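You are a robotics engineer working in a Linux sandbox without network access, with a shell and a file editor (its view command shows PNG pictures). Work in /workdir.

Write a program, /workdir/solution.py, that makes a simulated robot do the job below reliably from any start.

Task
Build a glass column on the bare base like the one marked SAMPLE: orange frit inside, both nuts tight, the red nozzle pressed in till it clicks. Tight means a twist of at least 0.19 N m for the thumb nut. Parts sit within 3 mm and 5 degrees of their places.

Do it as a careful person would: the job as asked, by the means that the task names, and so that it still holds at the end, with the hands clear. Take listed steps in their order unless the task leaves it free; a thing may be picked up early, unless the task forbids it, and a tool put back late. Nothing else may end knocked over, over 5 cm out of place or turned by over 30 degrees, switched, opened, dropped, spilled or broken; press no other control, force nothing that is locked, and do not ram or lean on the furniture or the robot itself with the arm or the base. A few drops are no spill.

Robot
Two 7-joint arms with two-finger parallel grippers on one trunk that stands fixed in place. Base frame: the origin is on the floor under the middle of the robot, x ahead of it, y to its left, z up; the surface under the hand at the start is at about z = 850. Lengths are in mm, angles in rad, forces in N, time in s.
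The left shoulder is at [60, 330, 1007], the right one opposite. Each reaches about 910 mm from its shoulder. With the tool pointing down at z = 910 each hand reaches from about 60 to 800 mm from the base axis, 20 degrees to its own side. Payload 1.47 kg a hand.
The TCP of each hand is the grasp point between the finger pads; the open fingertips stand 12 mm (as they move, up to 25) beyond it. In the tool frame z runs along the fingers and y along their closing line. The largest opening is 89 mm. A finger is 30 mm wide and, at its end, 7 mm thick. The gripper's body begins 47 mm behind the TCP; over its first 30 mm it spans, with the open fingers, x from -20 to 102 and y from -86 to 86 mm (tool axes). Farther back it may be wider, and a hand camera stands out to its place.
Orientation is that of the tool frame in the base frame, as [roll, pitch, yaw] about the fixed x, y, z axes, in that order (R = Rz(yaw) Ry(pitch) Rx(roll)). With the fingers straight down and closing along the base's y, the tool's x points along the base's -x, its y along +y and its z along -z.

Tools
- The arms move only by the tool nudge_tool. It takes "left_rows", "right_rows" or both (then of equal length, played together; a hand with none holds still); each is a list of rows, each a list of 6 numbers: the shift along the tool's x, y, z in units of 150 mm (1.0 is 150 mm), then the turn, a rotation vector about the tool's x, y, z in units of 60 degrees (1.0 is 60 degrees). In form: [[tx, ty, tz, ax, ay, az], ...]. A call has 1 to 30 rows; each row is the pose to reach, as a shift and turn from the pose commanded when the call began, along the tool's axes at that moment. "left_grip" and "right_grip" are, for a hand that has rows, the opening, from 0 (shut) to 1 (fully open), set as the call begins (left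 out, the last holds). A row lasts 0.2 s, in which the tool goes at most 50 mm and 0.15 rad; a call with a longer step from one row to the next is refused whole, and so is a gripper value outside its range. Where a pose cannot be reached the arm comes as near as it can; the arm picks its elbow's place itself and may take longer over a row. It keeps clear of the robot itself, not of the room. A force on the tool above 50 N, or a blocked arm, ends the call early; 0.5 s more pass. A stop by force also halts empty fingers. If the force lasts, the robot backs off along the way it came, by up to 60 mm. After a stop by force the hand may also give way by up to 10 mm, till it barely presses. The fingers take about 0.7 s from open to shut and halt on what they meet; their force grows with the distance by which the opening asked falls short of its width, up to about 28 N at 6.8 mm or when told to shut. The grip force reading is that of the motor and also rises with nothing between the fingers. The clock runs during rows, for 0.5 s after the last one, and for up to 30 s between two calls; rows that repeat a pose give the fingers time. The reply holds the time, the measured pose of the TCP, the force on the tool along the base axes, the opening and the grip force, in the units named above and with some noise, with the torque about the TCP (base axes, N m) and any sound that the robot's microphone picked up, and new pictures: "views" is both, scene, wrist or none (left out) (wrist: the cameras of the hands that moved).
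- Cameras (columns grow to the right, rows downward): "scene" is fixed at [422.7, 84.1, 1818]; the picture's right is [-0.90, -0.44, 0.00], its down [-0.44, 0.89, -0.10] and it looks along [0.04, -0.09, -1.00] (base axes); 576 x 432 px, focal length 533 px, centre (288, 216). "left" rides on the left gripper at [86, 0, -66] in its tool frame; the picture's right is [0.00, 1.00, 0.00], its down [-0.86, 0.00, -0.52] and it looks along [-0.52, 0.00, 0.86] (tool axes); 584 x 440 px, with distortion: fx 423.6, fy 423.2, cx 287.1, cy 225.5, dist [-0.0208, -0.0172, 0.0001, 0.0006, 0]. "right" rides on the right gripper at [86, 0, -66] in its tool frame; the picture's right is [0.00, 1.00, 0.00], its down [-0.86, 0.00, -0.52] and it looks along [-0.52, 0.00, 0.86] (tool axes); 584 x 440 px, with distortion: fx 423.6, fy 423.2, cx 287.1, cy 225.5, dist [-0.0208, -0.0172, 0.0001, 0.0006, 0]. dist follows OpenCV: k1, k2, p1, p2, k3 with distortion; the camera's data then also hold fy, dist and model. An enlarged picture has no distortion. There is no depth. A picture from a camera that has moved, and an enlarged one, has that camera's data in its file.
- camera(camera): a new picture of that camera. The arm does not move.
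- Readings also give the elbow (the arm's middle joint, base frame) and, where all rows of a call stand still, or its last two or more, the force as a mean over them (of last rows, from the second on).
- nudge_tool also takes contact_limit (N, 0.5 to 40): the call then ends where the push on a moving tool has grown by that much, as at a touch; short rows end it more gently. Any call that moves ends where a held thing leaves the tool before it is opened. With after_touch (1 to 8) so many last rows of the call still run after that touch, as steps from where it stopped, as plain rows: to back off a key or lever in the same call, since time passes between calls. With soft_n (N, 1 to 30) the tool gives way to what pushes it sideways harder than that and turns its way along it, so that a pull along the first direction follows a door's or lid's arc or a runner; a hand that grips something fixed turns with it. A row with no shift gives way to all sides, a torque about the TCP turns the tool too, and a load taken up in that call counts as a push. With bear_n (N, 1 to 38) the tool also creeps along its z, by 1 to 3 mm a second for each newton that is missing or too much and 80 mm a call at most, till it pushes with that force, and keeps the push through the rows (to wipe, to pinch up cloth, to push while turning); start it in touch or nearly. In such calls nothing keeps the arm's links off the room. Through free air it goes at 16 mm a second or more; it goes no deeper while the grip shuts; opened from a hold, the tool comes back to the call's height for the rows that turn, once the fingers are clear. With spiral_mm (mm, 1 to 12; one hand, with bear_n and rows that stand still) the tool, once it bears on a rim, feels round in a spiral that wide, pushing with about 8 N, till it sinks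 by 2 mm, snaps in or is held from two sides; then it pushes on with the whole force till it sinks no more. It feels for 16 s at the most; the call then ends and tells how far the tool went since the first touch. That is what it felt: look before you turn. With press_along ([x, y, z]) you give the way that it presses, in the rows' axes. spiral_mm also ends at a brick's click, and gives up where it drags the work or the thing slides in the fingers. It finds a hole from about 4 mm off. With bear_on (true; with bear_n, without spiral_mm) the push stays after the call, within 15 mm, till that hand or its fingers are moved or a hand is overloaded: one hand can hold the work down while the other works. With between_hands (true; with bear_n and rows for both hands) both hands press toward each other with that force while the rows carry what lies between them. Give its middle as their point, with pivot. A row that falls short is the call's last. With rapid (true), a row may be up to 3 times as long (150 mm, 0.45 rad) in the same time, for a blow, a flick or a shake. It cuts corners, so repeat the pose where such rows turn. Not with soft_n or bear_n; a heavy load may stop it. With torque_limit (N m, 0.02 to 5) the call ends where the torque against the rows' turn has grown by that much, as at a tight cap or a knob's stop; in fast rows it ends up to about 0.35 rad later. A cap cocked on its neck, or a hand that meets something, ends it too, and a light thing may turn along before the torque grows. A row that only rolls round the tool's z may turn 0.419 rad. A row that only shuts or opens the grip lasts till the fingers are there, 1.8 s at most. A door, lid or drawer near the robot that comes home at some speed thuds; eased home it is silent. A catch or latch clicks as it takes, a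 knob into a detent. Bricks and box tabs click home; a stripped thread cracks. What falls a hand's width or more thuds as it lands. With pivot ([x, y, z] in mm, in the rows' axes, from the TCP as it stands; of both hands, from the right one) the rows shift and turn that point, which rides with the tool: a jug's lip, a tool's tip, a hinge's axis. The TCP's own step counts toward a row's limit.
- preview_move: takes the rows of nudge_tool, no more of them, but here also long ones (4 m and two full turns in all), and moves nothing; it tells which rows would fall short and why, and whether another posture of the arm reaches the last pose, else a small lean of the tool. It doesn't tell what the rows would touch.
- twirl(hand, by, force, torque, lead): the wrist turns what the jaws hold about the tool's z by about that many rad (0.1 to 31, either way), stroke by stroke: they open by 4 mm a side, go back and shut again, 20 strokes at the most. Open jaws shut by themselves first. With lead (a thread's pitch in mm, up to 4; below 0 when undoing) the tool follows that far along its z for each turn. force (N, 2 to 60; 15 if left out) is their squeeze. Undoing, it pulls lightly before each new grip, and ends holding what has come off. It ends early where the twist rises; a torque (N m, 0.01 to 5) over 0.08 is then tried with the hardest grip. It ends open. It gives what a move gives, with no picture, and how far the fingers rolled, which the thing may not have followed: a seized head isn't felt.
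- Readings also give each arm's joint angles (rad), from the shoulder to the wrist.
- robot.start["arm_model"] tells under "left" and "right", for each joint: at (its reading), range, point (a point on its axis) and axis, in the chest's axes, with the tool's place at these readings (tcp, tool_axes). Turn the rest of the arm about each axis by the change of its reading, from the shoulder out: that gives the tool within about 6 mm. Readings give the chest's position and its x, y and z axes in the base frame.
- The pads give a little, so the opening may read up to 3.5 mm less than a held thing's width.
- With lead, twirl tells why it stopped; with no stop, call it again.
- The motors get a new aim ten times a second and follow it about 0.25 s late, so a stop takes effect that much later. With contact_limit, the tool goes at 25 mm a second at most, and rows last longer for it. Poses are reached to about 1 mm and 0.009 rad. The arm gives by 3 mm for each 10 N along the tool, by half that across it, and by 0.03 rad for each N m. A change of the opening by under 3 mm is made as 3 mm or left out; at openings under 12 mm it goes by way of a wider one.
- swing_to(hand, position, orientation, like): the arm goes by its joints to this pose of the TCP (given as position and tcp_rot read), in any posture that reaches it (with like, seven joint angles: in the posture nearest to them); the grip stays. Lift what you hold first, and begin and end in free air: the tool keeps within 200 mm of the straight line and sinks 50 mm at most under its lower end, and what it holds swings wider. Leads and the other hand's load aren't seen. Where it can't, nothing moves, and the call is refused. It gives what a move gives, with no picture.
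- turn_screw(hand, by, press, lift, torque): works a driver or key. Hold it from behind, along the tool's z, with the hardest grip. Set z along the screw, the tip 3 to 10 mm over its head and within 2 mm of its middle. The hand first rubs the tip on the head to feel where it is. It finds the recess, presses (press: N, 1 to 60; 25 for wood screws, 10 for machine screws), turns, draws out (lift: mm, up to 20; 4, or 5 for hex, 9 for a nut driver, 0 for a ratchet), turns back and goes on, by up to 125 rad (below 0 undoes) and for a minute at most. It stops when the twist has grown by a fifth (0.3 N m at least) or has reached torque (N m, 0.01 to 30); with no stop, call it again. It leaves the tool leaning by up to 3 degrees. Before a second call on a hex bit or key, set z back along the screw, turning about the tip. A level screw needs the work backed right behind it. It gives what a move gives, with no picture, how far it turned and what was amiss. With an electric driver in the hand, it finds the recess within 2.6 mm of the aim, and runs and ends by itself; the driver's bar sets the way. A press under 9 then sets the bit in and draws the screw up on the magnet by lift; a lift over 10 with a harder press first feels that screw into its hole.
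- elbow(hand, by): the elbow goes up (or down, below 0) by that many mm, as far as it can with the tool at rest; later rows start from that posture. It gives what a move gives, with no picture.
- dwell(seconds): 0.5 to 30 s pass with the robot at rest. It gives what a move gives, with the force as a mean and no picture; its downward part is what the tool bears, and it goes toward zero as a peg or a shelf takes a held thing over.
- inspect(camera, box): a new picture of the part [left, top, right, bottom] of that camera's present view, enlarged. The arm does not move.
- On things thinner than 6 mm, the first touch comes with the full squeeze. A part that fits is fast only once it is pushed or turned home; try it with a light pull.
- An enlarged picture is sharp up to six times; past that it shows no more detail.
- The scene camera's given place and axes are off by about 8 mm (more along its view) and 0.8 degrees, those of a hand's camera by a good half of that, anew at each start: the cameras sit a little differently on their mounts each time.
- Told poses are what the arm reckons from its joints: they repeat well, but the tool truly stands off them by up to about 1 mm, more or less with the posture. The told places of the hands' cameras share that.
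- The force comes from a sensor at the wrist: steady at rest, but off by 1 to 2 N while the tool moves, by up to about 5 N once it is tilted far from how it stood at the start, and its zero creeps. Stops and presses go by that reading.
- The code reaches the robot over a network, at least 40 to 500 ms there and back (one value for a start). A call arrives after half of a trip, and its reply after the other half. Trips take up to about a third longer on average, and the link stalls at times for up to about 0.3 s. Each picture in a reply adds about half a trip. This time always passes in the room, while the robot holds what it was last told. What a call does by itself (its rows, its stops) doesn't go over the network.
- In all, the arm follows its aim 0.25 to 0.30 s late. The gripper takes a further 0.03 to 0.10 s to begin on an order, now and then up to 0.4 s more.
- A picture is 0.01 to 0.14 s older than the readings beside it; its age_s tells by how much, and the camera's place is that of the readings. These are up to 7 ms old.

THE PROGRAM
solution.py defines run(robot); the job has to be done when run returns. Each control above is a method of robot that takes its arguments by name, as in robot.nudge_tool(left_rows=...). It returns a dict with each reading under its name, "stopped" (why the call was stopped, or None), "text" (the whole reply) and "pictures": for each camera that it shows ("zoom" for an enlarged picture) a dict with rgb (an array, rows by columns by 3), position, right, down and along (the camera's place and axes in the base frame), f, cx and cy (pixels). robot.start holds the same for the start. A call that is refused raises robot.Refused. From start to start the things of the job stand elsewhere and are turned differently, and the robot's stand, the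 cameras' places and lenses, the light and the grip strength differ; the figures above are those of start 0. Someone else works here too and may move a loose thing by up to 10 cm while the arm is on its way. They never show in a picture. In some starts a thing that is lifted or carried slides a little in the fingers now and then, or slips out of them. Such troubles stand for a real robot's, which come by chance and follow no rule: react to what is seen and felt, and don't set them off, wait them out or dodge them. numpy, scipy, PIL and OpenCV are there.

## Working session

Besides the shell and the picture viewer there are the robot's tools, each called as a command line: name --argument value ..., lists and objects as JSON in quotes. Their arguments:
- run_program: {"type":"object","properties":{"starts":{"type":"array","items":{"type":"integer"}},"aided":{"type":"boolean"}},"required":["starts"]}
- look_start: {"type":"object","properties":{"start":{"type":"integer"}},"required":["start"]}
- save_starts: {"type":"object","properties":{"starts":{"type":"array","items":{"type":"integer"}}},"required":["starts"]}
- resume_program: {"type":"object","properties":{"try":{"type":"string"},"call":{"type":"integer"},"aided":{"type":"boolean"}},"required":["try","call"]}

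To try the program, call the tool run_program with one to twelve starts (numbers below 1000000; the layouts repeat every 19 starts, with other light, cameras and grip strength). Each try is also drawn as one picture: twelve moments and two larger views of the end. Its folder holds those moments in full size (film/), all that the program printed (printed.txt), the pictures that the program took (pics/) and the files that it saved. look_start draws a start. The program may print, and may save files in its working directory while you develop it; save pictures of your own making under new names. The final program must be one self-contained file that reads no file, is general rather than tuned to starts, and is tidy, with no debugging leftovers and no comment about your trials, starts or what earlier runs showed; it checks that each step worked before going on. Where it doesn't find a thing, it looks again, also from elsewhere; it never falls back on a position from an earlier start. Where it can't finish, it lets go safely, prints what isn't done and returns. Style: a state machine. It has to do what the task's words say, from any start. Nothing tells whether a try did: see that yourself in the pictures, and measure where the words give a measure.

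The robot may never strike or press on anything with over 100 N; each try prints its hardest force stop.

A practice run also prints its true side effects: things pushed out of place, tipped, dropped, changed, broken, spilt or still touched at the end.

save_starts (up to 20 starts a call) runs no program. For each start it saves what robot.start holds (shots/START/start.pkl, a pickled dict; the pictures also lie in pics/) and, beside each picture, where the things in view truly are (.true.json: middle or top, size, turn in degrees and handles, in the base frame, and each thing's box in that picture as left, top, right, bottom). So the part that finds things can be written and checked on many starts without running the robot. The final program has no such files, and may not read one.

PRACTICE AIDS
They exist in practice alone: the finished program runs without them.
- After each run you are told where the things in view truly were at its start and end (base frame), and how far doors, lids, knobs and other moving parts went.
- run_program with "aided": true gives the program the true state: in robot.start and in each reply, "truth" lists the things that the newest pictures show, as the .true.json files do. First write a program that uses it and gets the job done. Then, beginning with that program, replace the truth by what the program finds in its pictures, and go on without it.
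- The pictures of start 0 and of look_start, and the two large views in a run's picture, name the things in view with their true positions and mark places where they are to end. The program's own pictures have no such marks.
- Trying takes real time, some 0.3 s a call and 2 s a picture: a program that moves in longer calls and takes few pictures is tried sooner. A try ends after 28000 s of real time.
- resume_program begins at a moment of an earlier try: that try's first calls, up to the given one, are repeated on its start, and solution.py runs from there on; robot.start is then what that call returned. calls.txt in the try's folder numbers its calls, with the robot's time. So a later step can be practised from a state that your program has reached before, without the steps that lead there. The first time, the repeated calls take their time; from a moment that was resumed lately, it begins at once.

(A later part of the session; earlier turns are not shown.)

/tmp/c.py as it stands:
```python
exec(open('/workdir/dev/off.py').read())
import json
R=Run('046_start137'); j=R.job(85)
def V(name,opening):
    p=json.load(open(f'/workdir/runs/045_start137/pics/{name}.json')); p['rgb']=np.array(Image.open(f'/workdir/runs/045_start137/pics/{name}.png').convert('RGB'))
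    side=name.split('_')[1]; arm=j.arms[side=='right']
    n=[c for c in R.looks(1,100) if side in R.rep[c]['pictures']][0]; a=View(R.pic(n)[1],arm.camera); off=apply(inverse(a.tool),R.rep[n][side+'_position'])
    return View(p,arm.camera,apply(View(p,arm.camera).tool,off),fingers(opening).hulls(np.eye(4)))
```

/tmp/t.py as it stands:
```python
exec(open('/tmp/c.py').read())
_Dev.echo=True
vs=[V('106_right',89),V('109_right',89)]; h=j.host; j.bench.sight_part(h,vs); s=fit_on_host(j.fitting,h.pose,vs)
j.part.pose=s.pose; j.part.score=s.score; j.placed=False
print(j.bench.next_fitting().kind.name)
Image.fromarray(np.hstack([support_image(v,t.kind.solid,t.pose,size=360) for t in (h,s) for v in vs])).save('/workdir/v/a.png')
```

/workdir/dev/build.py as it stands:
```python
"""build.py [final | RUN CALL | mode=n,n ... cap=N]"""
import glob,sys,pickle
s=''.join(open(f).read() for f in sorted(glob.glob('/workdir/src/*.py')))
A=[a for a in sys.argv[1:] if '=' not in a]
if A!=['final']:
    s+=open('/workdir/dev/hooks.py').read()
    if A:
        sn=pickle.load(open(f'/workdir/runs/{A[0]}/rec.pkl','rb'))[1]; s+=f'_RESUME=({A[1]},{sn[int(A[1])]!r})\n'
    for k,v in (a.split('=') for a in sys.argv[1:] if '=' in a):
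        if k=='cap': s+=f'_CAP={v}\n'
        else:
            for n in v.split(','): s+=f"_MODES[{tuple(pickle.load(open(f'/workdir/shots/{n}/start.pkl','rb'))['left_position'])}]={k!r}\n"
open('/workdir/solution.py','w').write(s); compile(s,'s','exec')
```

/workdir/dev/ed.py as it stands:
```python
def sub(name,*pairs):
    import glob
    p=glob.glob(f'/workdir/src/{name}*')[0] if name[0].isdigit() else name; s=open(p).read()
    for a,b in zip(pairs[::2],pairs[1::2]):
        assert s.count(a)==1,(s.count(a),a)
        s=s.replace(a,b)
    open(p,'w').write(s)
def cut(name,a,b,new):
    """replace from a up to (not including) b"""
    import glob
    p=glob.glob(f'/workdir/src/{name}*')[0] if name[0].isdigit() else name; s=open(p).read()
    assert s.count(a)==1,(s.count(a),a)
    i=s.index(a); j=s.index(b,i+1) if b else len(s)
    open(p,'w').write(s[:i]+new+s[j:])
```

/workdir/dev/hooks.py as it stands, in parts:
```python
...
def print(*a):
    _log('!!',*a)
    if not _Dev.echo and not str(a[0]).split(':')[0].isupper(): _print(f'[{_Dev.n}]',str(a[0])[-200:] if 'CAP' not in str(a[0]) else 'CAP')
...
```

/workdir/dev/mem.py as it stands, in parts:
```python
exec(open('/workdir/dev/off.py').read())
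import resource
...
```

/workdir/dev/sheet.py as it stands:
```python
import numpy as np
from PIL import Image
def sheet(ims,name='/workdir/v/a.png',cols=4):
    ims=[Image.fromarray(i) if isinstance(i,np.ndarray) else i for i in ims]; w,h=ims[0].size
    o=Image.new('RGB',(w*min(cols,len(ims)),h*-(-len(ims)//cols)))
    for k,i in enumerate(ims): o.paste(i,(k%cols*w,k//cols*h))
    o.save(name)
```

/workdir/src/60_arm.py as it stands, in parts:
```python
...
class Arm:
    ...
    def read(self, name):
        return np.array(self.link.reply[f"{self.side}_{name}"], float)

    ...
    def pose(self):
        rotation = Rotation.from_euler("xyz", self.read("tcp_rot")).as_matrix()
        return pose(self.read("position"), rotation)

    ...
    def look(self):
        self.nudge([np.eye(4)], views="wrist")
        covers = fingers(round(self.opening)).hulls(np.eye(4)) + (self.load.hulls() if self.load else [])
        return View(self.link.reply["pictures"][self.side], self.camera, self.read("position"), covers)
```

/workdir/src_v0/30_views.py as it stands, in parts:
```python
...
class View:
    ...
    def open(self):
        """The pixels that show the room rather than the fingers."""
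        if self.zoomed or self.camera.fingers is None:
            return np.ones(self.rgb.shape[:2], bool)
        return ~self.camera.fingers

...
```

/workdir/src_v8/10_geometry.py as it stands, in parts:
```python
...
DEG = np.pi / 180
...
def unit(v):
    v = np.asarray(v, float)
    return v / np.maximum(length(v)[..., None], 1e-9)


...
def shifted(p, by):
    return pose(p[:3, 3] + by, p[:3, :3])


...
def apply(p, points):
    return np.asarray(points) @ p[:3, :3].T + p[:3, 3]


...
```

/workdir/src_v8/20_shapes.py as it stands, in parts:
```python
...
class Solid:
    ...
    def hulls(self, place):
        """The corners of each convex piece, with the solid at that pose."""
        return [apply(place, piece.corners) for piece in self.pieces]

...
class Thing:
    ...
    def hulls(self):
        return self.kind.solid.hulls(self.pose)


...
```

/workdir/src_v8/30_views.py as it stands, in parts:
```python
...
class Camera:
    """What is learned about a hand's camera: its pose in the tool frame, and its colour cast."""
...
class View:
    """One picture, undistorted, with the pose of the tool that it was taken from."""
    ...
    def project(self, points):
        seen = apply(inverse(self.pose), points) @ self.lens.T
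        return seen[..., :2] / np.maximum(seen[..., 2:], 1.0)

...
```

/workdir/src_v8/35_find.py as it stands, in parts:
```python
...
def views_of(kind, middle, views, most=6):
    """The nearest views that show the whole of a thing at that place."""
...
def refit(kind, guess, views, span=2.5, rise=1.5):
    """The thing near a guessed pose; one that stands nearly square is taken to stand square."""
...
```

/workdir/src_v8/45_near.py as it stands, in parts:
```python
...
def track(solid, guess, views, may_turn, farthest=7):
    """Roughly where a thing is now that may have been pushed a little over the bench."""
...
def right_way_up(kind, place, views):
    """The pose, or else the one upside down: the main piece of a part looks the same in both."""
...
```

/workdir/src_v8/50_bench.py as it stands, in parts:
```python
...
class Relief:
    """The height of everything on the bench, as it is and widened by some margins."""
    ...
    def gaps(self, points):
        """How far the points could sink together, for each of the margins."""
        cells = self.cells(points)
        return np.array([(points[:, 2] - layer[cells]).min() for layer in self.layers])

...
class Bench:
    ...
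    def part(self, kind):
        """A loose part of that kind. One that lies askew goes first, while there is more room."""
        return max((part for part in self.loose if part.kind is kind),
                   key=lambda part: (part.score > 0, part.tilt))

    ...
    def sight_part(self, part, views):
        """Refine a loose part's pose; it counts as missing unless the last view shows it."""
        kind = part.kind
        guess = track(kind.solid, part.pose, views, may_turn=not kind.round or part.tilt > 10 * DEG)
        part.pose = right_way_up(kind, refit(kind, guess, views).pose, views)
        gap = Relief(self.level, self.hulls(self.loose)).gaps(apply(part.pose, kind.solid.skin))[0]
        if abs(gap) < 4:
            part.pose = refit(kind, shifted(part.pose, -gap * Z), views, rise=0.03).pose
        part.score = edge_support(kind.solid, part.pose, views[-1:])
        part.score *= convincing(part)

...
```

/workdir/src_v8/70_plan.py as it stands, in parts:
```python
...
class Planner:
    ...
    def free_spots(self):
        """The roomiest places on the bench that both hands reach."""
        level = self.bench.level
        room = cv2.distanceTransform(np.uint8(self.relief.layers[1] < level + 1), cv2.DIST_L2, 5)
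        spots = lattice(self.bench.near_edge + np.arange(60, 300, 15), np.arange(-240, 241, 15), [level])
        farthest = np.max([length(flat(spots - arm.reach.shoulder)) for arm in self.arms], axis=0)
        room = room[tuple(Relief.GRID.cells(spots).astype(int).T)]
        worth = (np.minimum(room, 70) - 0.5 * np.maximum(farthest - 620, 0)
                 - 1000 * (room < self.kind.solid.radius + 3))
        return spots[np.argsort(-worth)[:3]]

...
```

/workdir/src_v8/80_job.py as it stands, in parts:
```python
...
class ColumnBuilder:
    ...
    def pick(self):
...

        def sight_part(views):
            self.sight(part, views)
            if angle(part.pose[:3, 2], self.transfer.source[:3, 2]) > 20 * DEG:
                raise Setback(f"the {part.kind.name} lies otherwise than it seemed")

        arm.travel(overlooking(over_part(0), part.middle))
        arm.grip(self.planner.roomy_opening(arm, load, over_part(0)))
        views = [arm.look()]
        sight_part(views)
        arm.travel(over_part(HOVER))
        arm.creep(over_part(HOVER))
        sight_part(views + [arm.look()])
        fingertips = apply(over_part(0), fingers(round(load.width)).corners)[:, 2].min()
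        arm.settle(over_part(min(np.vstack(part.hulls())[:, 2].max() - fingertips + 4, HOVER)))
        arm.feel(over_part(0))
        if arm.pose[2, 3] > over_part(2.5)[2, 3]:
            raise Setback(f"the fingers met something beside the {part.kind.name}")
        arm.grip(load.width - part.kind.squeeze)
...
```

View /workdir/v/a.png

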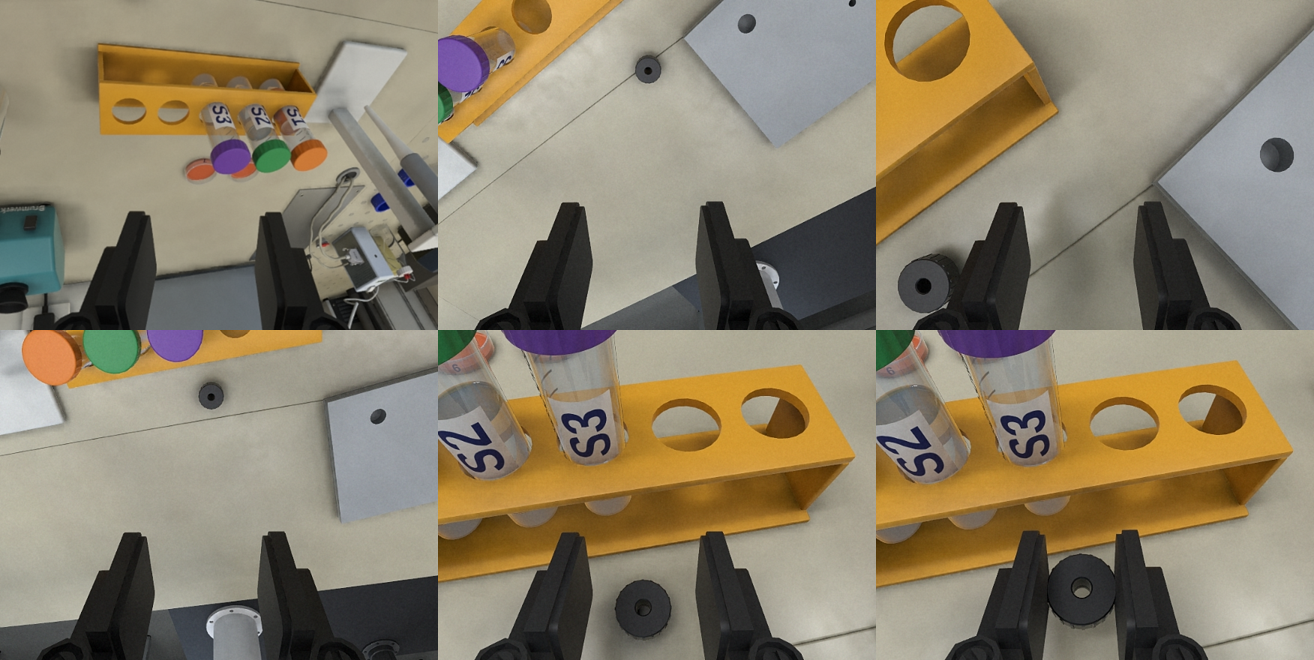

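```bash
cd /workdir; python3 - <<'E'
exec(open('dev/ed.py').read())
sub('50','''        kind = part.kind
        guess = track(kind.solid, part.pose, views, may_turn=not kind.round or part.tilt > 10 * DEG)
        part.pose = right_way_up(kind, refit(kind, guess, views).pose, views)
        gap = Relief(self.level, self.hulls(self.loose)).gaps(apply(part.pose, kind.solid.skin))[0]
        if abs(gap) < 4:
            part.pose = refit(kind, shifted(part.pose, -gap * Z), views, rise=0.03).pose
''','''        def gap(place):
            return ground.gaps(apply(place, kind.solid.skin))[0]

        kind, ground = part.kind, Relief(self.level, self.hulls(self.loose))
        guess = track(kind.solid, part.pose, views, may_turn=not kind.round or part.tilt > 10 * DEG)
        part.pose = refit(kind, guess, views).pose
        righted = right_way_up(kind, part.pose, views)
        if gap(righted) > min(gap(part.pose), 0) - 12:      # else it would be buried in what bears it
            part.pose = righted
        if abs(gap(part.pose)) < 4:
            part.pose = refit(kind, shifted(part.pose, -gap(part.pose) * Z), views, rise=0.03).pose
''')
sub('80','''        views = [arm.look()]
        sight_part(views)
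''','''        views = views_of(part.kind, part.middle, [arm.look()])
        if views:       # at the end of its reach, the hand leans and looks past the part
            sight_part(views)
''')
sub('70','np.arange(60, 300, 15)','np.arange(85, 300, 15)')
E
cat dev/common.py | head -20; python3 /tmp/t.py; grep -ho "edge [0-9]*" runs/04[0-6]*/log.txt runs/038*/log.txt | sort | uniq -c | tr '\n' ' '
```

```text
import glob,pickle,sys,time
sys.path.insert(0,'/workdir/dev')
for _f in sorted(glob.glob('/workdir/src/*.py')): exec(compile(open(_f).read(),_f,'exec'))
from sheet import sheet
from PIL import Image
np.set_printoptions(precision=2,suppress=True,linewidth=170)
NAMES={'column base':BASE,'outlet block':OUTLET,'seal ring':RING,'column tube':TUBE,'frit':FRIT,'inlet block':INLET,'thumb nut':NUT,'inlet nozzle':NOZZLE,'column parts board':BOARD}
def load_survey(f):
    S=pickle.load(open(f,'rb')); cams={h:Camera() for h in('left','right','scene')}
    V=[]; truth={}; other={}
    for s in S:
        v=View(s,cams[s['side']]); v.side=s['side']; v.reading=s.get('reading'); V.append(v); v.pic=s
        if v.side!='scene': v.covers=fingers(88.9).hulls(v.told@inverse(MOUNT))
        for t in s['truth'] or []:
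            if t['name'] in NAMES:
                c=np.array(t['centre'],float)
                if t['name']=='column base': c[2]=857
                truth[t['name'],tuple(c)]=dict(t,centre=c,kind=NAMES[t['name']])
            elif 'centre' in t and 'size' in t: other[t['name'],tuple(t['centre'])]=t
    return cams,V,list(truth.values()),list(other.values())
  0     0  part outlet block [ 634.  -128.9  866. ] tilt 0.0 s 0.42 raw 0.42 
  0     0  check seal ring [ 633.5 -125.9  880.6] tilt 29.1 s 0.80 off [ 1.9 -2.4 10.6] 
seal ring
      9 edge 165       2 edge 245       5 edge 260       4 edge 265      16 edge 295       4 edge 300       1 edge 310       3 edge 315       2 edge 330       3 edge 345       4 edge 350      15 edge 360       3 edge 370      13 edge 390       3 edge 395       1 edge 400       1 edge 405       3 edge 410       7 edge 415       1 edge 420       2 edge 445       1 edge 450       1 edge 455 
```

```bash
cd /workdir; python3 dev/build.py final && cp solution.py dev/final_b.py && cp -r src src_v9; diff dev/final_a.py solution.py; awk 'length>110' solution.py | wc -l
```

```text
1170c1170,1173
<         kind = part.kind
---
>         def gap(place):
>             return ground.gaps(apply(place, kind.solid.skin))[0]
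> 
>         kind, ground = part.kind, Relief(self.level, self.hulls(self.loose))
1172,1175c1175,1180
<         part.pose = right_way_up(kind, refit(kind, guess, views).pose, views)
<         gap = Relief(self.level, self.hulls(self.loose)).gaps(apply(part.pose, kind.solid.skin))[0]
<         if abs(gap) < 4:
<             part.pose = refit(kind, shifted(part.pose, -gap * Z), views, rise=0.03).pose
---
>         part.pose = refit(kind, guess, views).pose
>         righted = right_way_up(kind, part.pose, views)
>         if gap(righted) > min(gap(part.pose), 0) - 12:      # else it would be buried in what bears it
>             part.pose = righted
>         if abs(gap(part.pose)) < 4:
>             part.pose = refit(kind, shifted(part.pose, -gap(part.pose) * Z), views, rise=0.03).pose
1651c1656
<         spots = lattice(self.bench.near_edge + np.arange(60, 300, 15), np.arange(-240, 241, 15), [level])
---
>         spots = lattice(self.bench.near_edge + np.arange(85, 300, 15), np.arange(-240, 241, 15), [level])
2012,2013c2017,2019
<         views = [arm.look()]
<         sight_part(views)
---
>         views = views_of(part.kind, part.middle, [arm.look()])
>         if views:       # at the end of its reach, the hand leans and looks past the part
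>             sight_part(views)
0
```

run_program --starts '[139,140,141,142,143,144,145,146,147,148,149,150]'

```text
start 139: the program ran to its end; ended at 1352 s after 641 calls; force stops 0; side effects: none; picture: runs/047_start139/film.png
truly, at the start (base frame, mm): column base middle [496.0, -94.0, 927.0], turned 17.0 degrees; outlet block middle [682.0, -248.0, 866.0], turned 108.0 degrees; seal ring middle [719.0, -54.0, 854.0], turned 111.0 degrees; column tube middle [609.0, -167.0, 892.0], turned -161.0 degrees; frit middle [486.0, 109.0, 858.0], turned -12.0 degrees; inlet block middle [635.0, -22.0, 862.0], turned 87.0 degrees; thumb nut middle [694.0, 1.0, 858.0], turned -132.0 degrees; thumb nut middle [708.0, 217.0, 858.0], turned 103.0 degrees; inlet nozzle middle [481.0, 162.0, 865.0], turned 84.0 degrees; column parts board middle [600.0, 115.0, 858.0], turned -90.0 degrees
truly, at the end (base frame, mm): column base middle [497.0, -95.0, 927.0], turned 17.0 degrees; outlet block middle [497.0, -94.0, 880.0], turned -164.0 degrees; seal ring middle [497.0, -94.0, 884.0], turned -165.0 degrees; column tube middle [497.0, -94.0, 930.0], turned -144.0 degrees; frit middle [497.0, -94.0, 904.0], turned -67.0 degrees; inlet block middle [497.0, -95.0, 977.0], turned 17.0 degrees; thumb nut middle [529.0, -85.0, 997.0], turned 12.0 degrees; thumb nut middle [464.0, -104.0, 997.0], turned -109.0 degrees; inlet nozzle middle [497.0, -95.0, 996.0], turned 49.0 degrees
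truly, parts that move: dial turns from 0 (shut) to 355 (open) degrees: 0 at the start, 0 to 0 on the way, 0 at the end; lab cleaner bottle trigger turns from 0 (shut) to 20 (open) degrees: -0 at the start, -0 to -0 on the way, -0 at the end; vortex speed dial turns from 0 (shut) to 120 (open) degrees: 0 at the start, 0 to 0 on the way, 0 at the end; balance switch turns from 0 (shut) to 24 (open) degrees: -0 at the start, -0 to -0 on the way, -0 at the end
The column is built.

start 140: the program ran to its end; ended at 1834 s after 776 calls; force stops 0; side effects: none; picture: runs/047_start140/film.png
truly, at the start (base frame, mm): column base middle [625.0, -105.0, 927.0], turned -82.0 degrees; outlet block middle [447.0, -355.0, 866.0], turned 76.0 degrees; seal ring middle [431.0, 7.0, 854.0], turned 15.0 degrees; column tube middle [477.0, -94.0, 892.0], turned -49.0 degrees; frit middle [715.0, -112.0, 858.0], turned -162.0 degrees; inlet block middle [481.0, -182.0, 862.0], turned -115.0 degrees; thumb nut middle [702.0, 186.0, 858.0], turned -129.0 degrees; thumb nut middle [543.0, -270.0, 858.0], turned 89.0 degrees; inlet nozzle middle [495.0, 9.0, 865.0], turned -30.0 degrees; column parts board middle [600.0, 115.0, 858.0], turned -90.0 degrees
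truly, at the end (base frame, mm): column base middle [625.0, -105.0, 927.0], turned -81.0 degrees; outlet block middle [625.0, -104.0, 880.0], turned -82.0 degrees; seal ring middle [625.0, -104.0, 884.0], turned 178.0 degrees; column tube middle [625.0, -104.0, 930.0], turned -11.0 degrees; frit middle [625.0, -104.0, 904.0], turned 116.0 degrees; inlet block middle [625.0, -104.0, 977.0], turned -81.0 degrees; thumb nut middle [620.0, -71.0, 997.0], turned -39.0 degrees; thumb nut middle [630.0, -138.0, 997.0], turned -162.0 degrees; inlet nozzle middle [625.0, -104.0, 996.0], turned -6.0 degrees
truly, parts that move: lab cleaner bottle trigger turns from 0 (shut) to 20 (open) degrees: -0 at the start, -0 to -0 on the way, -0 at the end; dial turns from 0 (shut) to 355 (open) degrees: 0 at the start, 0 to 0 on the way, 0 at the end; base cupboard door turns from 0 (shut) to 105 (open) degrees: 0 at the start, 0 to 0 on the way, 0 at the end; heater dial turns from 0 (shut) to 140 (open) degrees: 0 at the start, 0 to 0 on the way, 0 at the end; tip drawer slides from 0 (shut) to 380 (open) mm: 0 at the start, 0 to 0 on the way, 0 at the end
INSERT: the right hand was stopped in row 6 (right hand): the held thing left the tool; the commanded pose is now the measured one
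RECOVER: the seal ring is not in the fingers
PICK: the right hand was stopped in row 4 (right hand): the held thing left the tool; the commanded pose is now the measured one
RECOVER: the outlet block is not in the fingers
CHECK: the outlet block does not sit in its place
INSERT: the right hand was stopped in row 10 (right hand): the held thing left the tool; the commanded pose is now the measured one
RECOVER: the nozzle is not in the fingers
The column is built.

start 141: the program ran to its end; ended at 1318 s after 566 calls; force stops 0; side effects: none; picture: runs/047_start141/film.png
truly, at the start (base frame, mm): column base middle [422.0, -222.0, 927.0], turned 97.0 degrees; outlet block middle [508.0, -265.0, 866.0], turned -88.0 degrees; seal ring middle [395.0, 129.0, 854.0], turned -13.0 degrees; column tube middle [547.0, -92.0, 892.0], turned 145.0 degrees; frit middle [536.0, 106.0, 858.0], turned 38.0 degrees; inlet block middle [503.0, 81.0, 870.0], turned -75.0 degrees; thumb nut middle [558.0, -221.0, 858.0], turned 65.0 degrees; thumb nut middle [314.0, -73.0, 858.0], turned -81.0 degrees; inlet nozzle middle [400.0, -135.0, 865.0], turned -28.0 degrees; column parts board middle [463.0, 38.0, 858.0], turned -75.0 degrees; tube cap middle [650.0, 200.0, 964.0], turned 175.0 degrees; lab cleaner bottle trigger middle [643.0, -445.0, 1030.0], turned to -0.0 degrees (shut 0.0, open 20.0); beaker middle [660.0, -120.0, 898.0], turned -90.0 degrees; sample tube middle [650.0, 200.0, 910.0], turned 175.0 degrees; dial middle [680.0, -230.0, 898.0], turned to 0.0 degrees (shut 0.0, open 355.0)
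truly, at the end (base frame, mm): column base middle [422.0, -228.0, 927.0], turned 93.0 degrees; outlet block middle [423.0, -228.0, 880.0], turned -87.0 degrees; seal ring middle [423.0, -228.0, 884.0], turned -99.0 degrees; column tube middle [423.0, -228.0, 930.0], turned 56.0 degrees; frit middle [423.0, -228.0, 904.0], turned -61.0 degrees; inlet block middle [423.0, -228.0, 977.0], turned -87.0 degrees; thumb nut middle [424.0, -262.0, 997.0], turned 42.0 degrees; thumb nut middle [421.0, -194.0, 997.0], turned 25.0 degrees; inlet nozzle middle [423.0, -228.0, 996.0], turned -64.0 degrees
truly, parts that move: lab cleaner bottle trigger turns from 0 (shut) to 20 (open) degrees: -0 at the start, -0 to -0 on the way, -0 at the end; dial turns from 0 (shut) to 355 (open) degrees: 0 at the start, 0 to 0 on the way, 0 at the end; balance switch turns from 0 (shut) to 24 (open) degrees: -0 at the start, -0 to -0 on the way, -0 at the end; heater switch turns from 0 (shut) to 24 (open) degrees: -0 at the start, -0 to -0 on the way, -0 at the end; heater dial turns from 0 (shut) to 140 (open) degrees: 0 at the start, 0 to 0 on the way, 0 at the end; vortex switch turns from 0 (shut) to 24 (open) degrees: -0 at the start, -0 to -0 on the way, -0 at the end; vortex speed dial turns from 0 (shut) to 120 (open) degrees: 0 at the start, 0 to 0 on the way, 0 at the end
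The column is built.

start 142: the program ran to its end; ended at 1323 s after 591 calls; force stops 0; side effects: none; picture: runs/047_start142/film.png
truly, at the start (base frame, mm): column base middle [457.0, -212.0, 927.0], turned -76.0 degrees; outlet block middle [404.0, -343.0, 866.0], turned -124.0 degrees; seal ring middle [605.0, 219.0, 854.0], turned -99.0 degrees; column tube middle [567.0, -139.0, 892.0], turned -138.0 degrees; frit middle [595.0, 16.0, 858.0], turned 52.0 degrees; inlet block middle [381.0, 140.0, 862.0], turned 98.0 degrees; thumb nut middle [323.0, -194.0, 858.0], turned -139.0 degrees; thumb nut middle [461.0, -47.0, 858.0], turned 85.0 degrees; inlet nozzle middle [536.0, 2.0, 865.0], turned 172.0 degrees; column parts board middle [500.0, 115.0, 858.0], turned -90.0 degrees; tube cap middle [700.0, 300.0, 964.0], turned 175.0 degrees; tube cap middle [700.0, 342.0, 964.0], turned 175.0 degrees
truly, at the end (base frame, mm): column base middle [456.0, -213.0, 927.0], turned -76.0 degrees; outlet block middle [456.0, -213.0, 880.0], turned 104.0 degrees; seal ring middle [456.0, -213.0, 884.0], turned -34.0 degrees; column tube middle [456.0, -213.0, 930.0], turned 162.0 degrees; frit middle [455.0, -213.0, 904.0], turned -54.0 degrees; inlet block middle [456.0, -213.0, 977.0], turned 105.0 degrees; thumb nut middle [464.0, -245.0, 997.0], turned -52.0 degrees; thumb nut middle [447.0, -180.0, 997.0], turned -162.0 degrees; inlet nozzle middle [456.0, -213.0, 996.0], turned -83.0 degrees
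truly, parts that move: dial turns from 0 (shut) to 355 (open) degrees: 0 at the start, 0 to 0 on the way, 0 at the end; lab cleaner bottle trigger turns from 0 (shut) to 20 (open) degrees: -0 at the start, -0 to -0 on the way, -0 at the end; heater switch turns from 0 (shut) to 24 (open) degrees: -0 at the start, -0 to -0 on the way, -0 at the end; vortex speed dial turns from 0 (shut) to 120 (open) degrees: 0 at the start, 0 to 0 on the way, 0 at the end
CHECK: the seal ring does not sit in its place
The column is built.

start 143: the program ran to its end; ended at 1339 s after 623 calls; force stops 0; side effects: none; picture: runs/047_start143/film.png
truly, at the start (base frame, mm): column base middle [506.0, -75.0, 927.0], turned 42.0 degrees; outlet block middle [448.0, -387.0, 866.0], turned 51.0 degrees; seal ring middle [467.0, 140.0, 870.0], turned 47.0 degrees; column tube middle [393.0, -28.0, 892.0], turned -95.0 degrees; frit middle [405.0, 54.0, 858.0], turned 103.0 degrees; inlet block middle [517.0, 218.0, 863.0], turned -175.0 degrees; thumb nut middle [381.0, -82.0, 858.0], turned 145.0 degrees; thumb nut middle [465.0, -223.0, 858.0], turned 80.0 degrees; inlet nozzle middle [608.0, 86.0, 865.0], turned 60.0 degrees; column parts board middle [500.0, 115.0, 858.0], turned -90.0 degrees; beaker middle [710.0, -20.0, 898.0], turned -90.0 degrees; dial middle [730.0, -130.0, 898.0], turned to 0.0 degrees (shut 0.0, open 355.0); sponge middle [700.0, -240.0, 866.0]; kitchen timer middle [730.0, -130.0, 867.0], turned -90.0 degrees; tube cap middle [700.0, 300.0, 964.0], turned 175.0 degrees
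truly, at the end (base frame, mm): column base middle [508.0, -75.0, 927.0], turned 41.0 degrees; outlet block middle [508.0, -75.0, 880.0], turned -138.0 degrees; seal ring middle [508.0, -75.0, 884.0], turned 110.0 degrees; column tube middle [508.0, -75.0, 930.0], turned -113.0 degrees; frit middle [508.0, -76.0, 904.0], turned 49.0 degrees; inlet block middle [508.0, -75.0, 977.0], turned -139.0 degrees; thumb nut middle [482.0, -98.0, 997.0], turned -106.0 degrees; thumb nut middle [533.0, -53.0, 997.0], turned -152.0 degrees; inlet nozzle middle [508.0, -75.0, 996.0], turned 173.0 degrees
truly, parts that move: dial turns from 0 (shut) to 355 (open) degrees: 0 at the start, 0 to 0 on the way, 0 at the end; heater dial turns from 0 (shut) to 140 (open) degrees: 0 at the start, 0 to 0 on the way, 0 at the end; lab cleaner bottle trigger turns from 0 (shut) to 20 (open) degrees: -0 at the start, -0 to -0 on the way, -0 at the end; heater switch turns from 0 (shut) to 24 (open) degrees: -0 at the start, -0 to -0 on the way, -0 at the end; balance switch turns from 0 (shut) to 24 (open) degrees: -0 at the start, -0 to -0 on the way, -0 at the end
The column is built.

start 144: the program ran to its end; ended at 1438 s after 615 calls; force stops 0; side effects: none; picture: runs/047_start144/film.png
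truly, at the start (base frame, mm): column base middle [358.0, -142.0, 927.0], turned 80.0 degrees; outlet block middle [378.0, -326.0, 866.0], turned -128.0 degrees; seal ring middle [309.0, -36.0, 854.0], turned 100.0 degrees; column tube middle [514.0, -86.0, 892.0], turned -101.0 degrees; frit middle [320.0, 257.0, 858.0], turned 36.0 degrees; inlet block middle [548.0, 174.0, 866.0], turned -5.0 degrees; thumb nut middle [527.0, 38.0, 858.0], turned -121.0 degrees; thumb nut middle [395.0, -16.0, 858.0], turned -148.0 degrees; inlet nozzle middle [350.0, -8.0, 865.0], turned 47.0 degrees; column parts board middle [450.0, 165.0, 858.0], turned -90.0 degrees; sponge middle [650.0, -190.0, 866.0]; dial middle [680.0, -80.0, 898.0], turned to 0.0 degrees (shut 0.0, open 355.0); lab cleaner bottle middle [670.0, -310.0, 962.0], turned -30.0 degrees; kitchen timer middle [680.0, -80.0, 867.0], turned -90.0 degrees; beaker middle [660.0, 30.0, 898.0], turned -90.0 degrees; tube cap middle [650.0, 350.0, 964.0], turned 175.0 degrees
truly, at the end (base frame, mm): column base middle [356.0, -142.0, 927.0], turned 78.0 degrees; outlet block middle [356.0, -142.0, 880.0], turned -102.0 degrees; seal ring middle [356.0, -142.0, 884.0], turned 55.0 degrees; column tube middle [356.0, -142.0, 930.0], turned -101.0 degrees; frit middle [356.0, -142.0, 904.0], turned 37.0 degrees; inlet block middle [356.0, -142.0, 977.0], turned -102.0 degrees; thumb nut middle [349.0, -176.0, 997.0], turned 162.0 degrees; thumb nut middle [364.0, -109.0, 996.0], turned -147.0 degrees; inlet nozzle middle [356.0, -142.0, 996.0], turned 68.0 degrees
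truly, parts that move: dial turns from 0 (shut) to 355 (open) degrees: 0 at the start, 0 to 0 on the way, 0 at the end; lab cleaner bottle trigger turns from 0 (shut) to 20 (open) degrees: -0 at the start, -0 to -0 on the way, -0 at the end; heater dial turns from 0 (shut) to 140 (open) degrees: 0 at the start, 0 to 0 on the way, 0 at the end; balance switch turns from 0 (shut) to 24 (open) degrees: -0 at the start, -0 to -0 on the way, -0 at the end; heater switch turns from 0 (shut) to 24 (open) degrees: -0 at the start, -0 to -0 on the way, -0 at the end; base cupboard door turns from 0 (shut) to 105 (open) degrees: 0 at the start, 0 to 0 on the way, 0 at the end
PICK: the frit is not where it was
The column is built.

start 145: the program ran to its end; ended at 1220 s after 574 calls; force stops 0; side effects: none; picture: runs/047_start145/film.png
truly, at the start (base frame, mm): column base middle [437.0, -176.0, 927.0], turned -72.0 degrees; outlet block middle [432.0, -310.0, 866.0], turned 21.0 degrees; seal ring middle [495.0, -30.0, 854.0], turned 93.0 degrees; column tube middle [351.0, -205.0, 892.0], turned -85.0 degrees; frit middle [594.0, -19.0, 858.0], turned 29.0 degrees; inlet block middle [379.0, 146.0, 862.0], turned -127.0 degrees; thumb nut middle [349.0, -18.0, 858.0], turned -179.0 degrees; thumb nut middle [385.0, 63.0, 858.0], turned -19.0 degrees; inlet nozzle middle [641.0, 79.0, 857.0], turned -103.0 degrees; column parts board middle [532.0, 120.0, 858.0], turned -103.0 degrees; lab cleaner bottle trigger middle [693.0, -345.0, 1030.0], turned to -0.0 degrees (shut 0.0, open 20.0); tube cap middle [700.0, 300.0, 964.0], turned 175.0 degrees
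truly, at the end (base frame, mm): column base middle [437.0, -176.0, 927.0], turned -73.0 degrees; outlet block middle [437.0, -176.0, 880.0], turned 107.0 degrees; seal ring middle [437.0, -176.0, 884.0], turned 177.0 degrees; column tube middle [437.0, -176.0, 930.0], turned -82.0 degrees; frit middle [437.0, -175.0, 904.0], turned -107.0 degrees; inlet block middle [437.0, -176.0, 977.0], turned -73.0 degrees; thumb nut middle [427.0, -144.0, 997.0], turned -80.0 degrees; thumb nut middle [447.0, -208.0, 997.0], turned 102.0 degrees; inlet nozzle middle [437.0, -176.0, 996.0], turned -40.0 degrees
truly, parts that move: lab cleaner bottle trigger turns from 0 (shut) to 20 (open) degrees: -0 at the start, -0 to -0 on the way, -0 at the end; dial turns from 0 (shut) to 355 (open) degrees: 0 at the start, 0 to 0 on the way, 0 at the end; heater dial turns from 0 (shut) to 140 (open) degrees: 0 at the start, 0 to 0 on the way, 0 at the end; vortex speed dial turns from 0 (shut) to 120 (open) degrees: 0 at the start, 0 to 0 on the way, 0 at the end
The column is built.

start 146: the program ran to its end; ended at 1457 s after 716 calls; force stops 0; side effects: none; picture: runs/047_start146/film.png
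truly, at the start (base frame, mm): column base middle [604.0, -224.0, 927.0], turned -60.0 degrees; outlet block middle [499.0, -72.0, 866.0], turned -53.0 degrees; seal ring middle [475.0, 79.0, 854.0], turned 35.0 degrees; column tube middle [586.0, -8.0, 892.0], turned -30.0 degrees; frit middle [620.0, 211.0, 857.0], turned -16.0 degrees; inlet block middle [645.0, -79.0, 862.0], turned 86.0 degrees; thumb nut middle [502.0, 132.0, 858.0], turned -5.0 degrees; thumb nut middle [438.0, -181.0, 858.0], turned 136.0 degrees; inlet nozzle middle [712.0, -51.0, 865.0], turned 87.0 degrees; column parts board middle [600.0, 115.0, 858.0], turned -90.0 degrees
truly, at the end (base frame, mm): column base middle [604.0, -225.0, 927.0], turned -62.0 degrees; outlet block middle [604.0, -225.0, 880.0], turned -62.0 degrees; seal ring middle [604.0, -225.0, 884.0], turned 13.0 degrees; column tube middle [604.0, -226.0, 930.0], turned -77.0 degrees; frit middle [604.0, -226.0, 904.0], turned -130.0 degrees; inlet block middle [604.0, -225.0, 977.0], turned -62.0 degrees; thumb nut middle [620.0, -255.0, 997.0], turned 39.0 degrees; thumb nut middle [588.0, -195.0, 997.0], turned -98.0 degrees; inlet nozzle middle [604.0, -225.0, 996.0], turned -34.0 degrees
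truly, parts that move: dial turns from 0 (shut) to 355 (open) degrees: 0 at the start, 0 to 0 on the way, 0 at the end; lab cleaner bottle trigger turns from 0 (shut) to 20 (open) degrees: -0 at the start, -0 to -0 on the way, -0 at the end; vortex speed dial turns from 0 (shut) to 120 (open) degrees: 0 at the start, 0 to 0 on the way, 0 at the end; heater dial turns from 0 (shut) to 140 (open) degrees: 0 at the start, 0 to 0 on the way, 0 at the end; balance switch turns from 0 (shut) to 24 (open) degrees: -0 at the start, -0 to -0 on the way, -0 at the end; heater switch turns from 0 (shut) to 24 (open) degrees: -0 at the start, -0 to -0 on the way, -0 at the end
PICK: the right hand was stopped in row 4 (right hand): the held thing left the tool; the commanded pose is now the measured one
RECOVER: the inlet block is not in the fingers
INSERT: the right hand was stopped in row 17 (right hand): the held thing left the tool; the commanded pose is now the measured one
RECOVER: the thumb nut is not in the fingers
The column is built.

start 147: the program ran to its end; ended at 1326 s after 600 calls; force stops 0; side effects: none; picture: runs/047_start147/film.png
truly, at the start (base frame, mm): column base middle [516.0, -198.0, 927.0], turned -21.0 degrees; outlet block middle [641.0, -309.0, 866.0], turned -59.0 degrees; seal ring middle [605.0, 46.0, 870.0], turned 164.0 degrees; column tube middle [456.0, 130.0, 892.0], turned 1.0 degrees; frit middle [598.0, -30.0, 874.0], turned -166.0 degrees; inlet block middle [680.0, -129.0, 862.0], turned 75.0 degrees; thumb nut middle [718.0, 78.0, 858.0], turned 21.0 degrees; thumb nut middle [442.0, 7.0, 858.0], turned 110.0 degrees; inlet nozzle middle [664.0, -217.0, 865.0], turned 71.0 degrees; column parts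 board middle [630.0, 46.0, 858.0], turned -77.0 degrees
truly, at the end (base frame, mm): column base middle [518.0, -198.0, 927.0], turned -22.0 degrees; outlet block middle [518.0, -198.0, 880.0], turned 158.0 degrees; seal ring middle [518.0, -197.0, 884.0], turned 55.0 degrees; column tube middle [518.0, -197.0, 930.0], turned -20.0 degrees; frit middle [519.0, -197.0, 904.0], turned 162.0 degrees; inlet block middle [518.0, -198.0, 977.0], turned -22.0 degrees; thumb nut middle [486.0, -185.0, 997.0], turned 92.0 degrees; thumb nut middle [549.0, -211.0, 997.0], turned -145.0 degrees; inlet nozzle middle [518.0, -198.0, 996.0], turned 40.0 degrees
truly, parts that move: dial turns from 0 (shut) to 355 (open) degrees: 0 at the start, 0 to 0 on the way, 0 at the end; heater dial turns from 0 (shut) to 140 (open) degrees: 0 at the start, 0 to 0 on the way, 0 at the end; lab cleaner bottle trigger turns from 0 (shut) to 20 (open) degrees: -0 at the start, -0 to -0 on the way, -0 at the end; heater switch turns from 0 (shut) to 24 (open) degrees: -0 at the start, -0 to -0 on the way, -0 at the end; balance switch turns from 0 (shut) to 24 (open) degrees: -0 at the start, -0 to -0 on the way, -0 at the end; tare key slides from 0 (shut) to 3 (open) mm: -0 at the start, -0 to -0 on the way, -0 at the end
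The column is built.

start 148: the program ran to its end; ended at 1413 s after 623 calls; force stops 0; side effects: none; picture: runs/047_start148/film.png
truly, at the start (base frame, mm): column base middle [610.0, -126.0, 927.0], turned -92.0 degrees; outlet block middle [468.0, -289.0, 866.0], turned 113.0 degrees; seal ring middle [607.0, 198.0, 870.0], turned -21.0 degrees; column tube middle [529.0, -2.0, 892.0], turned 139.0 degrees; frit middle [588.0, 46.0, 858.0], turned 87.0 degrees; inlet block middle [494.0, 320.0, 862.0], turned -100.0 degrees; thumb nut middle [712.0, -45.0, 858.0], turned -69.0 degrees; thumb nut middle [527.0, -67.0, 858.0], turned -105.0 degrees; inlet nozzle middle [502.0, -143.0, 865.0], turned 74.0 degrees; column parts board middle [544.0, 172.0, 858.0], turned -91.0 degrees
truly, at the end (base frame, mm): column base middle [611.0, -125.0, 927.0], turned -93.0 degrees; outlet block middle [612.0, -125.0, 880.0], turned -92.0 degrees; seal ring middle [611.0, -125.0, 884.0], turned 102.0 degrees; column tube middle [612.0, -125.0, 930.0], turned 138.0 degrees; inlet block middle [611.0, -125.0, 977.0], turned -92.0 degrees; thumb nut middle [613.0, -91.0, 997.0], turned 92.0 degrees; thumb nut middle [610.0, -159.0, 997.0], turned -89.0 degrees; inlet nozzle middle [611.0, -125.0, 996.0], turned 95.0 degrees
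truly, parts that move: dial turns from 0 (shut) to 355 (open) degrees: 0 at the start, 0 to 0 on the way, 0 at the end; balance switch turns from 0 (shut) to 24 (open) degrees: -0 at the start, -0 to -0 on the way, -0 at the end; lab cleaner bottle trigger turns from 0 (shut) to 20 (open) degrees: -0 at the start, -0 to -0 on the way, -0 at the end; heater dial turns from 0 (shut) to 140 (open) degrees: 0 at the start, 0 to 0 on the way, 0 at the end; tare key slides from 0 (shut) to 3 (open) mm: -0 at the start, -0 to -0 on the way, -0 at the end
The column is built.

start 149: the program ran to its end; ended at 1327 s after 609 calls; force stops 0; side effects: none; picture: runs/047_start149/film.png
truly, at the start (base frame, mm): column base middle [440.0, -151.0, 927.0], turned -89.0 degrees; outlet block middle [520.0, -287.0, 866.0], turned 53.0 degrees; seal ring middle [497.0, 186.0, 863.0], turned -105.0 degrees; column tube middle [432.0, 146.0, 892.0], turned -112.0 degrees; frit middle [509.0, 119.0, 874.0], turned 60.0 degrees; inlet block middle [599.0, -169.0, 862.0], turned 32.0 degrees; thumb nut middle [442.0, 52.0, 858.0], turned -112.0 degrees; thumb nut middle [598.0, -78.0, 858.0], turned 127.0 degrees; inlet nozzle middle [489.0, -33.0, 865.0], turned 8.0 degrees; column parts board middle [578.0, 126.0, 858.0], turned -95.0 degrees
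truly, at the end (base frame, mm): column base middle [443.0, -155.0, 927.0], turned -87.0 degrees; outlet block middle [443.0, -155.0, 880.0], turned 92.0 degrees; seal ring middle [443.0, -154.0, 884.0], turned 147.0 degrees; column tube middle [444.0, -155.0, 930.0], turned -125.0 degrees; frit middle [444.0, -155.0, 904.0], turned 31.0 degrees; inlet block middle [443.0, -155.0, 977.0], turned 93.0 degrees; thumb nut middle [441.0, -121.0, 997.0], turned -125.0 degrees; thumb nut middle [445.0, -189.0, 996.0], turned 127.0 degrees; inlet nozzle middle [443.0, -155.0, 996.0], turned 74.0 degrees
truly, parts that move: lab cleaner bottle trigger turns from 0 (shut) to 20 (open) degrees: -0 at the start, -0 to -0 on the way, -0 at the end; dial turns from 0 (shut) to 355 (open) degrees: 0 at the start, 0 to 0 on the way, 0 at the end; heater dial turns from 0 (shut) to 140 (open) degrees: 0 at the start, 0 to 0 on the way, 0 at the end; tip drawer slides from 0 (shut) to 380 (open) mm: 0 at the start, 0 to 0 on the way, 0 at the end
The column is built.

start 150: the program ran to its end; ended at 1212 s after 579 calls; force stops 0; side effects: none; picture: runs/047_start150/film.png
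truly, at the start (base frame, mm): column base middle [567.0, -111.0, 927.0], turned 109.0 degrees; outlet block middle [552.0, -250.0, 866.0], turned 173.0 degrees; seal ring middle [698.0, -34.0, 854.0], turned 17.0 degrees; column tube middle [532.0, 204.0, 892.0], turned -122.0 degrees; frit middle [466.0, 199.0, 858.0], turned 142.0 degrees; inlet block middle [717.0, 64.0, 865.0], turned 164.0 degrees; thumb nut middle [618.0, 205.0, 874.0], turned -35.0 degrees; thumb nut middle [637.0, 16.0, 858.0], turned -95.0 degrees; inlet nozzle middle [552.0, 35.0, 865.0], turned -138.0 degrees; column parts board middle [658.0, 152.0, 858.0], turned -84.0 degrees
truly, at the end (base frame, mm): column base middle [566.0, -111.0, 927.0], turned 108.0 degrees; outlet block middle [566.0, -111.0, 880.0], turned -72.0 degrees; seal ring middle [565.0, -111.0, 884.0], turned 63.0 degrees; column tube middle [566.0, -111.0, 930.0], turned -74.0 degrees; frit middle [565.0, -111.0, 904.0], turned 103.0 degrees; inlet block middle [566.0, -111.0, 977.0], turned 108.0 degrees; thumb nut middle [555.0, -79.0, 997.0], turned 52.0 degrees; thumb nut middle [576.0, -143.0, 997.0], turned 0.0 degrees; inlet nozzle middle [565.0, -111.0, 996.0], turned -61.0 degrees
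truly, parts that move: dial turns from 0 (shut) to 355 (open) degrees: 0 at the start, 0 to 0 on the way, 0 at the end; balance switch turns from 0 (shut) to 24 (open) degrees: -0 at the start, -0 to -0 on the way, -0 at the end; heater dial turns from 0 (shut) to 140 (open) degrees: 0 at the start, 0 to 0 on the way, 0 at the end; lab cleaner bottle trigger turns from 0 (shut) to 20 (open) degrees: -0 at the start, -0 to -0 on the way, -0 at the end; heater switch turns from 0 (shut) to 24 (open) degrees: -0 at the start, -0 to -0 on the way, -0 at the end; tip drawer slides from 0 (shut) to 380 (open) mm: 0 at the start, 0 to 0 on the way, 0 at the end
The column is built.
```

```bash
cd /workdir; python3 - <<'E'
exec(open('/workdir/dev/off.py').read())
import json
F=sorted(glob.glob('runs/047_start148/pics/*_[lr]*.png'))
tiles=[]
for f in F:
    p=json.load(open(f[:-4]+'.json')); 
    if int(f.split('/')[-1][:3])<200: continue
    p['rgb']=np.array(Image.open(f).convert('RGB'))
    v=View(p,Camera()); c=np.array([611,-125,940.]); uv=v.project(c)
    el=np.degrees(np.arcsin(-unit(c-v.pose[:3,3])[2]))
    if 60<uv[0]<524 and 60<uv[1]<380 and el<66:
        k=1.1; M=np.array([[k,0,160-k*uv[0]],[0,k,150-k*uv[1]]])
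        im=cv2.warpAffine(v.rgb,M,(320,300),flags=cv2.INTER_CUBIC); cv2.putText(im,f.split('/')[-1][:-4],(4,14),0,.5,(255,0,0),1); tiles.append(im)
print(len(tiles)); tiles=tiles[:4]+tiles[-4:]
Image.fromarray(np.vstack([np.hstack(tiles[:4]),np.hstack(tiles[4:])])).save('v/a.png')
E
```

```text
37
```

View /workdir/v/a.png

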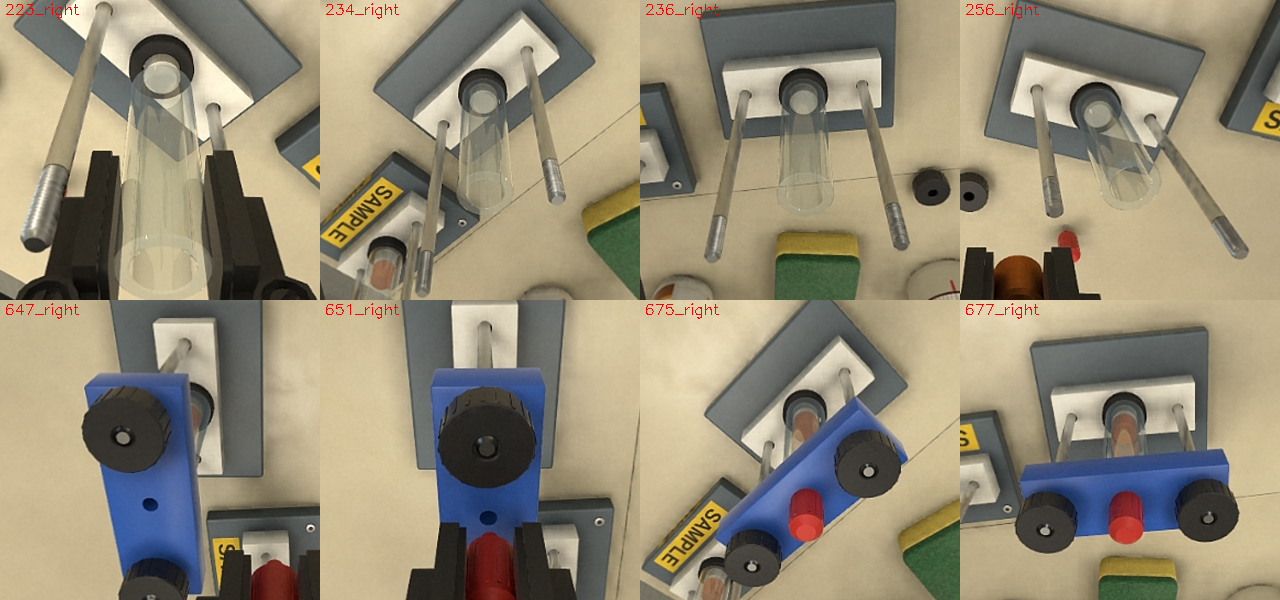

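```bash
cd /workdir; cmp solution.py runs/047_start150/solution.py && echo "same as tried"; grep -n -i "open(\|pickle\|truth\|debug\|TODO\|imwrite\|\.save(\|np\.load\|trial\|start [0-9]" solution.py; grep -n "print(" solution.py; python3 -c "import solution; print(solution.run)"
```

```text
same as tried
1737:            print(f"{state.name}: {setback}")
2197:        print(f"Not done: {', '.join(undone)}." if undone else "The column is built.")
<function run at 0x7f19a2e5c040>
```

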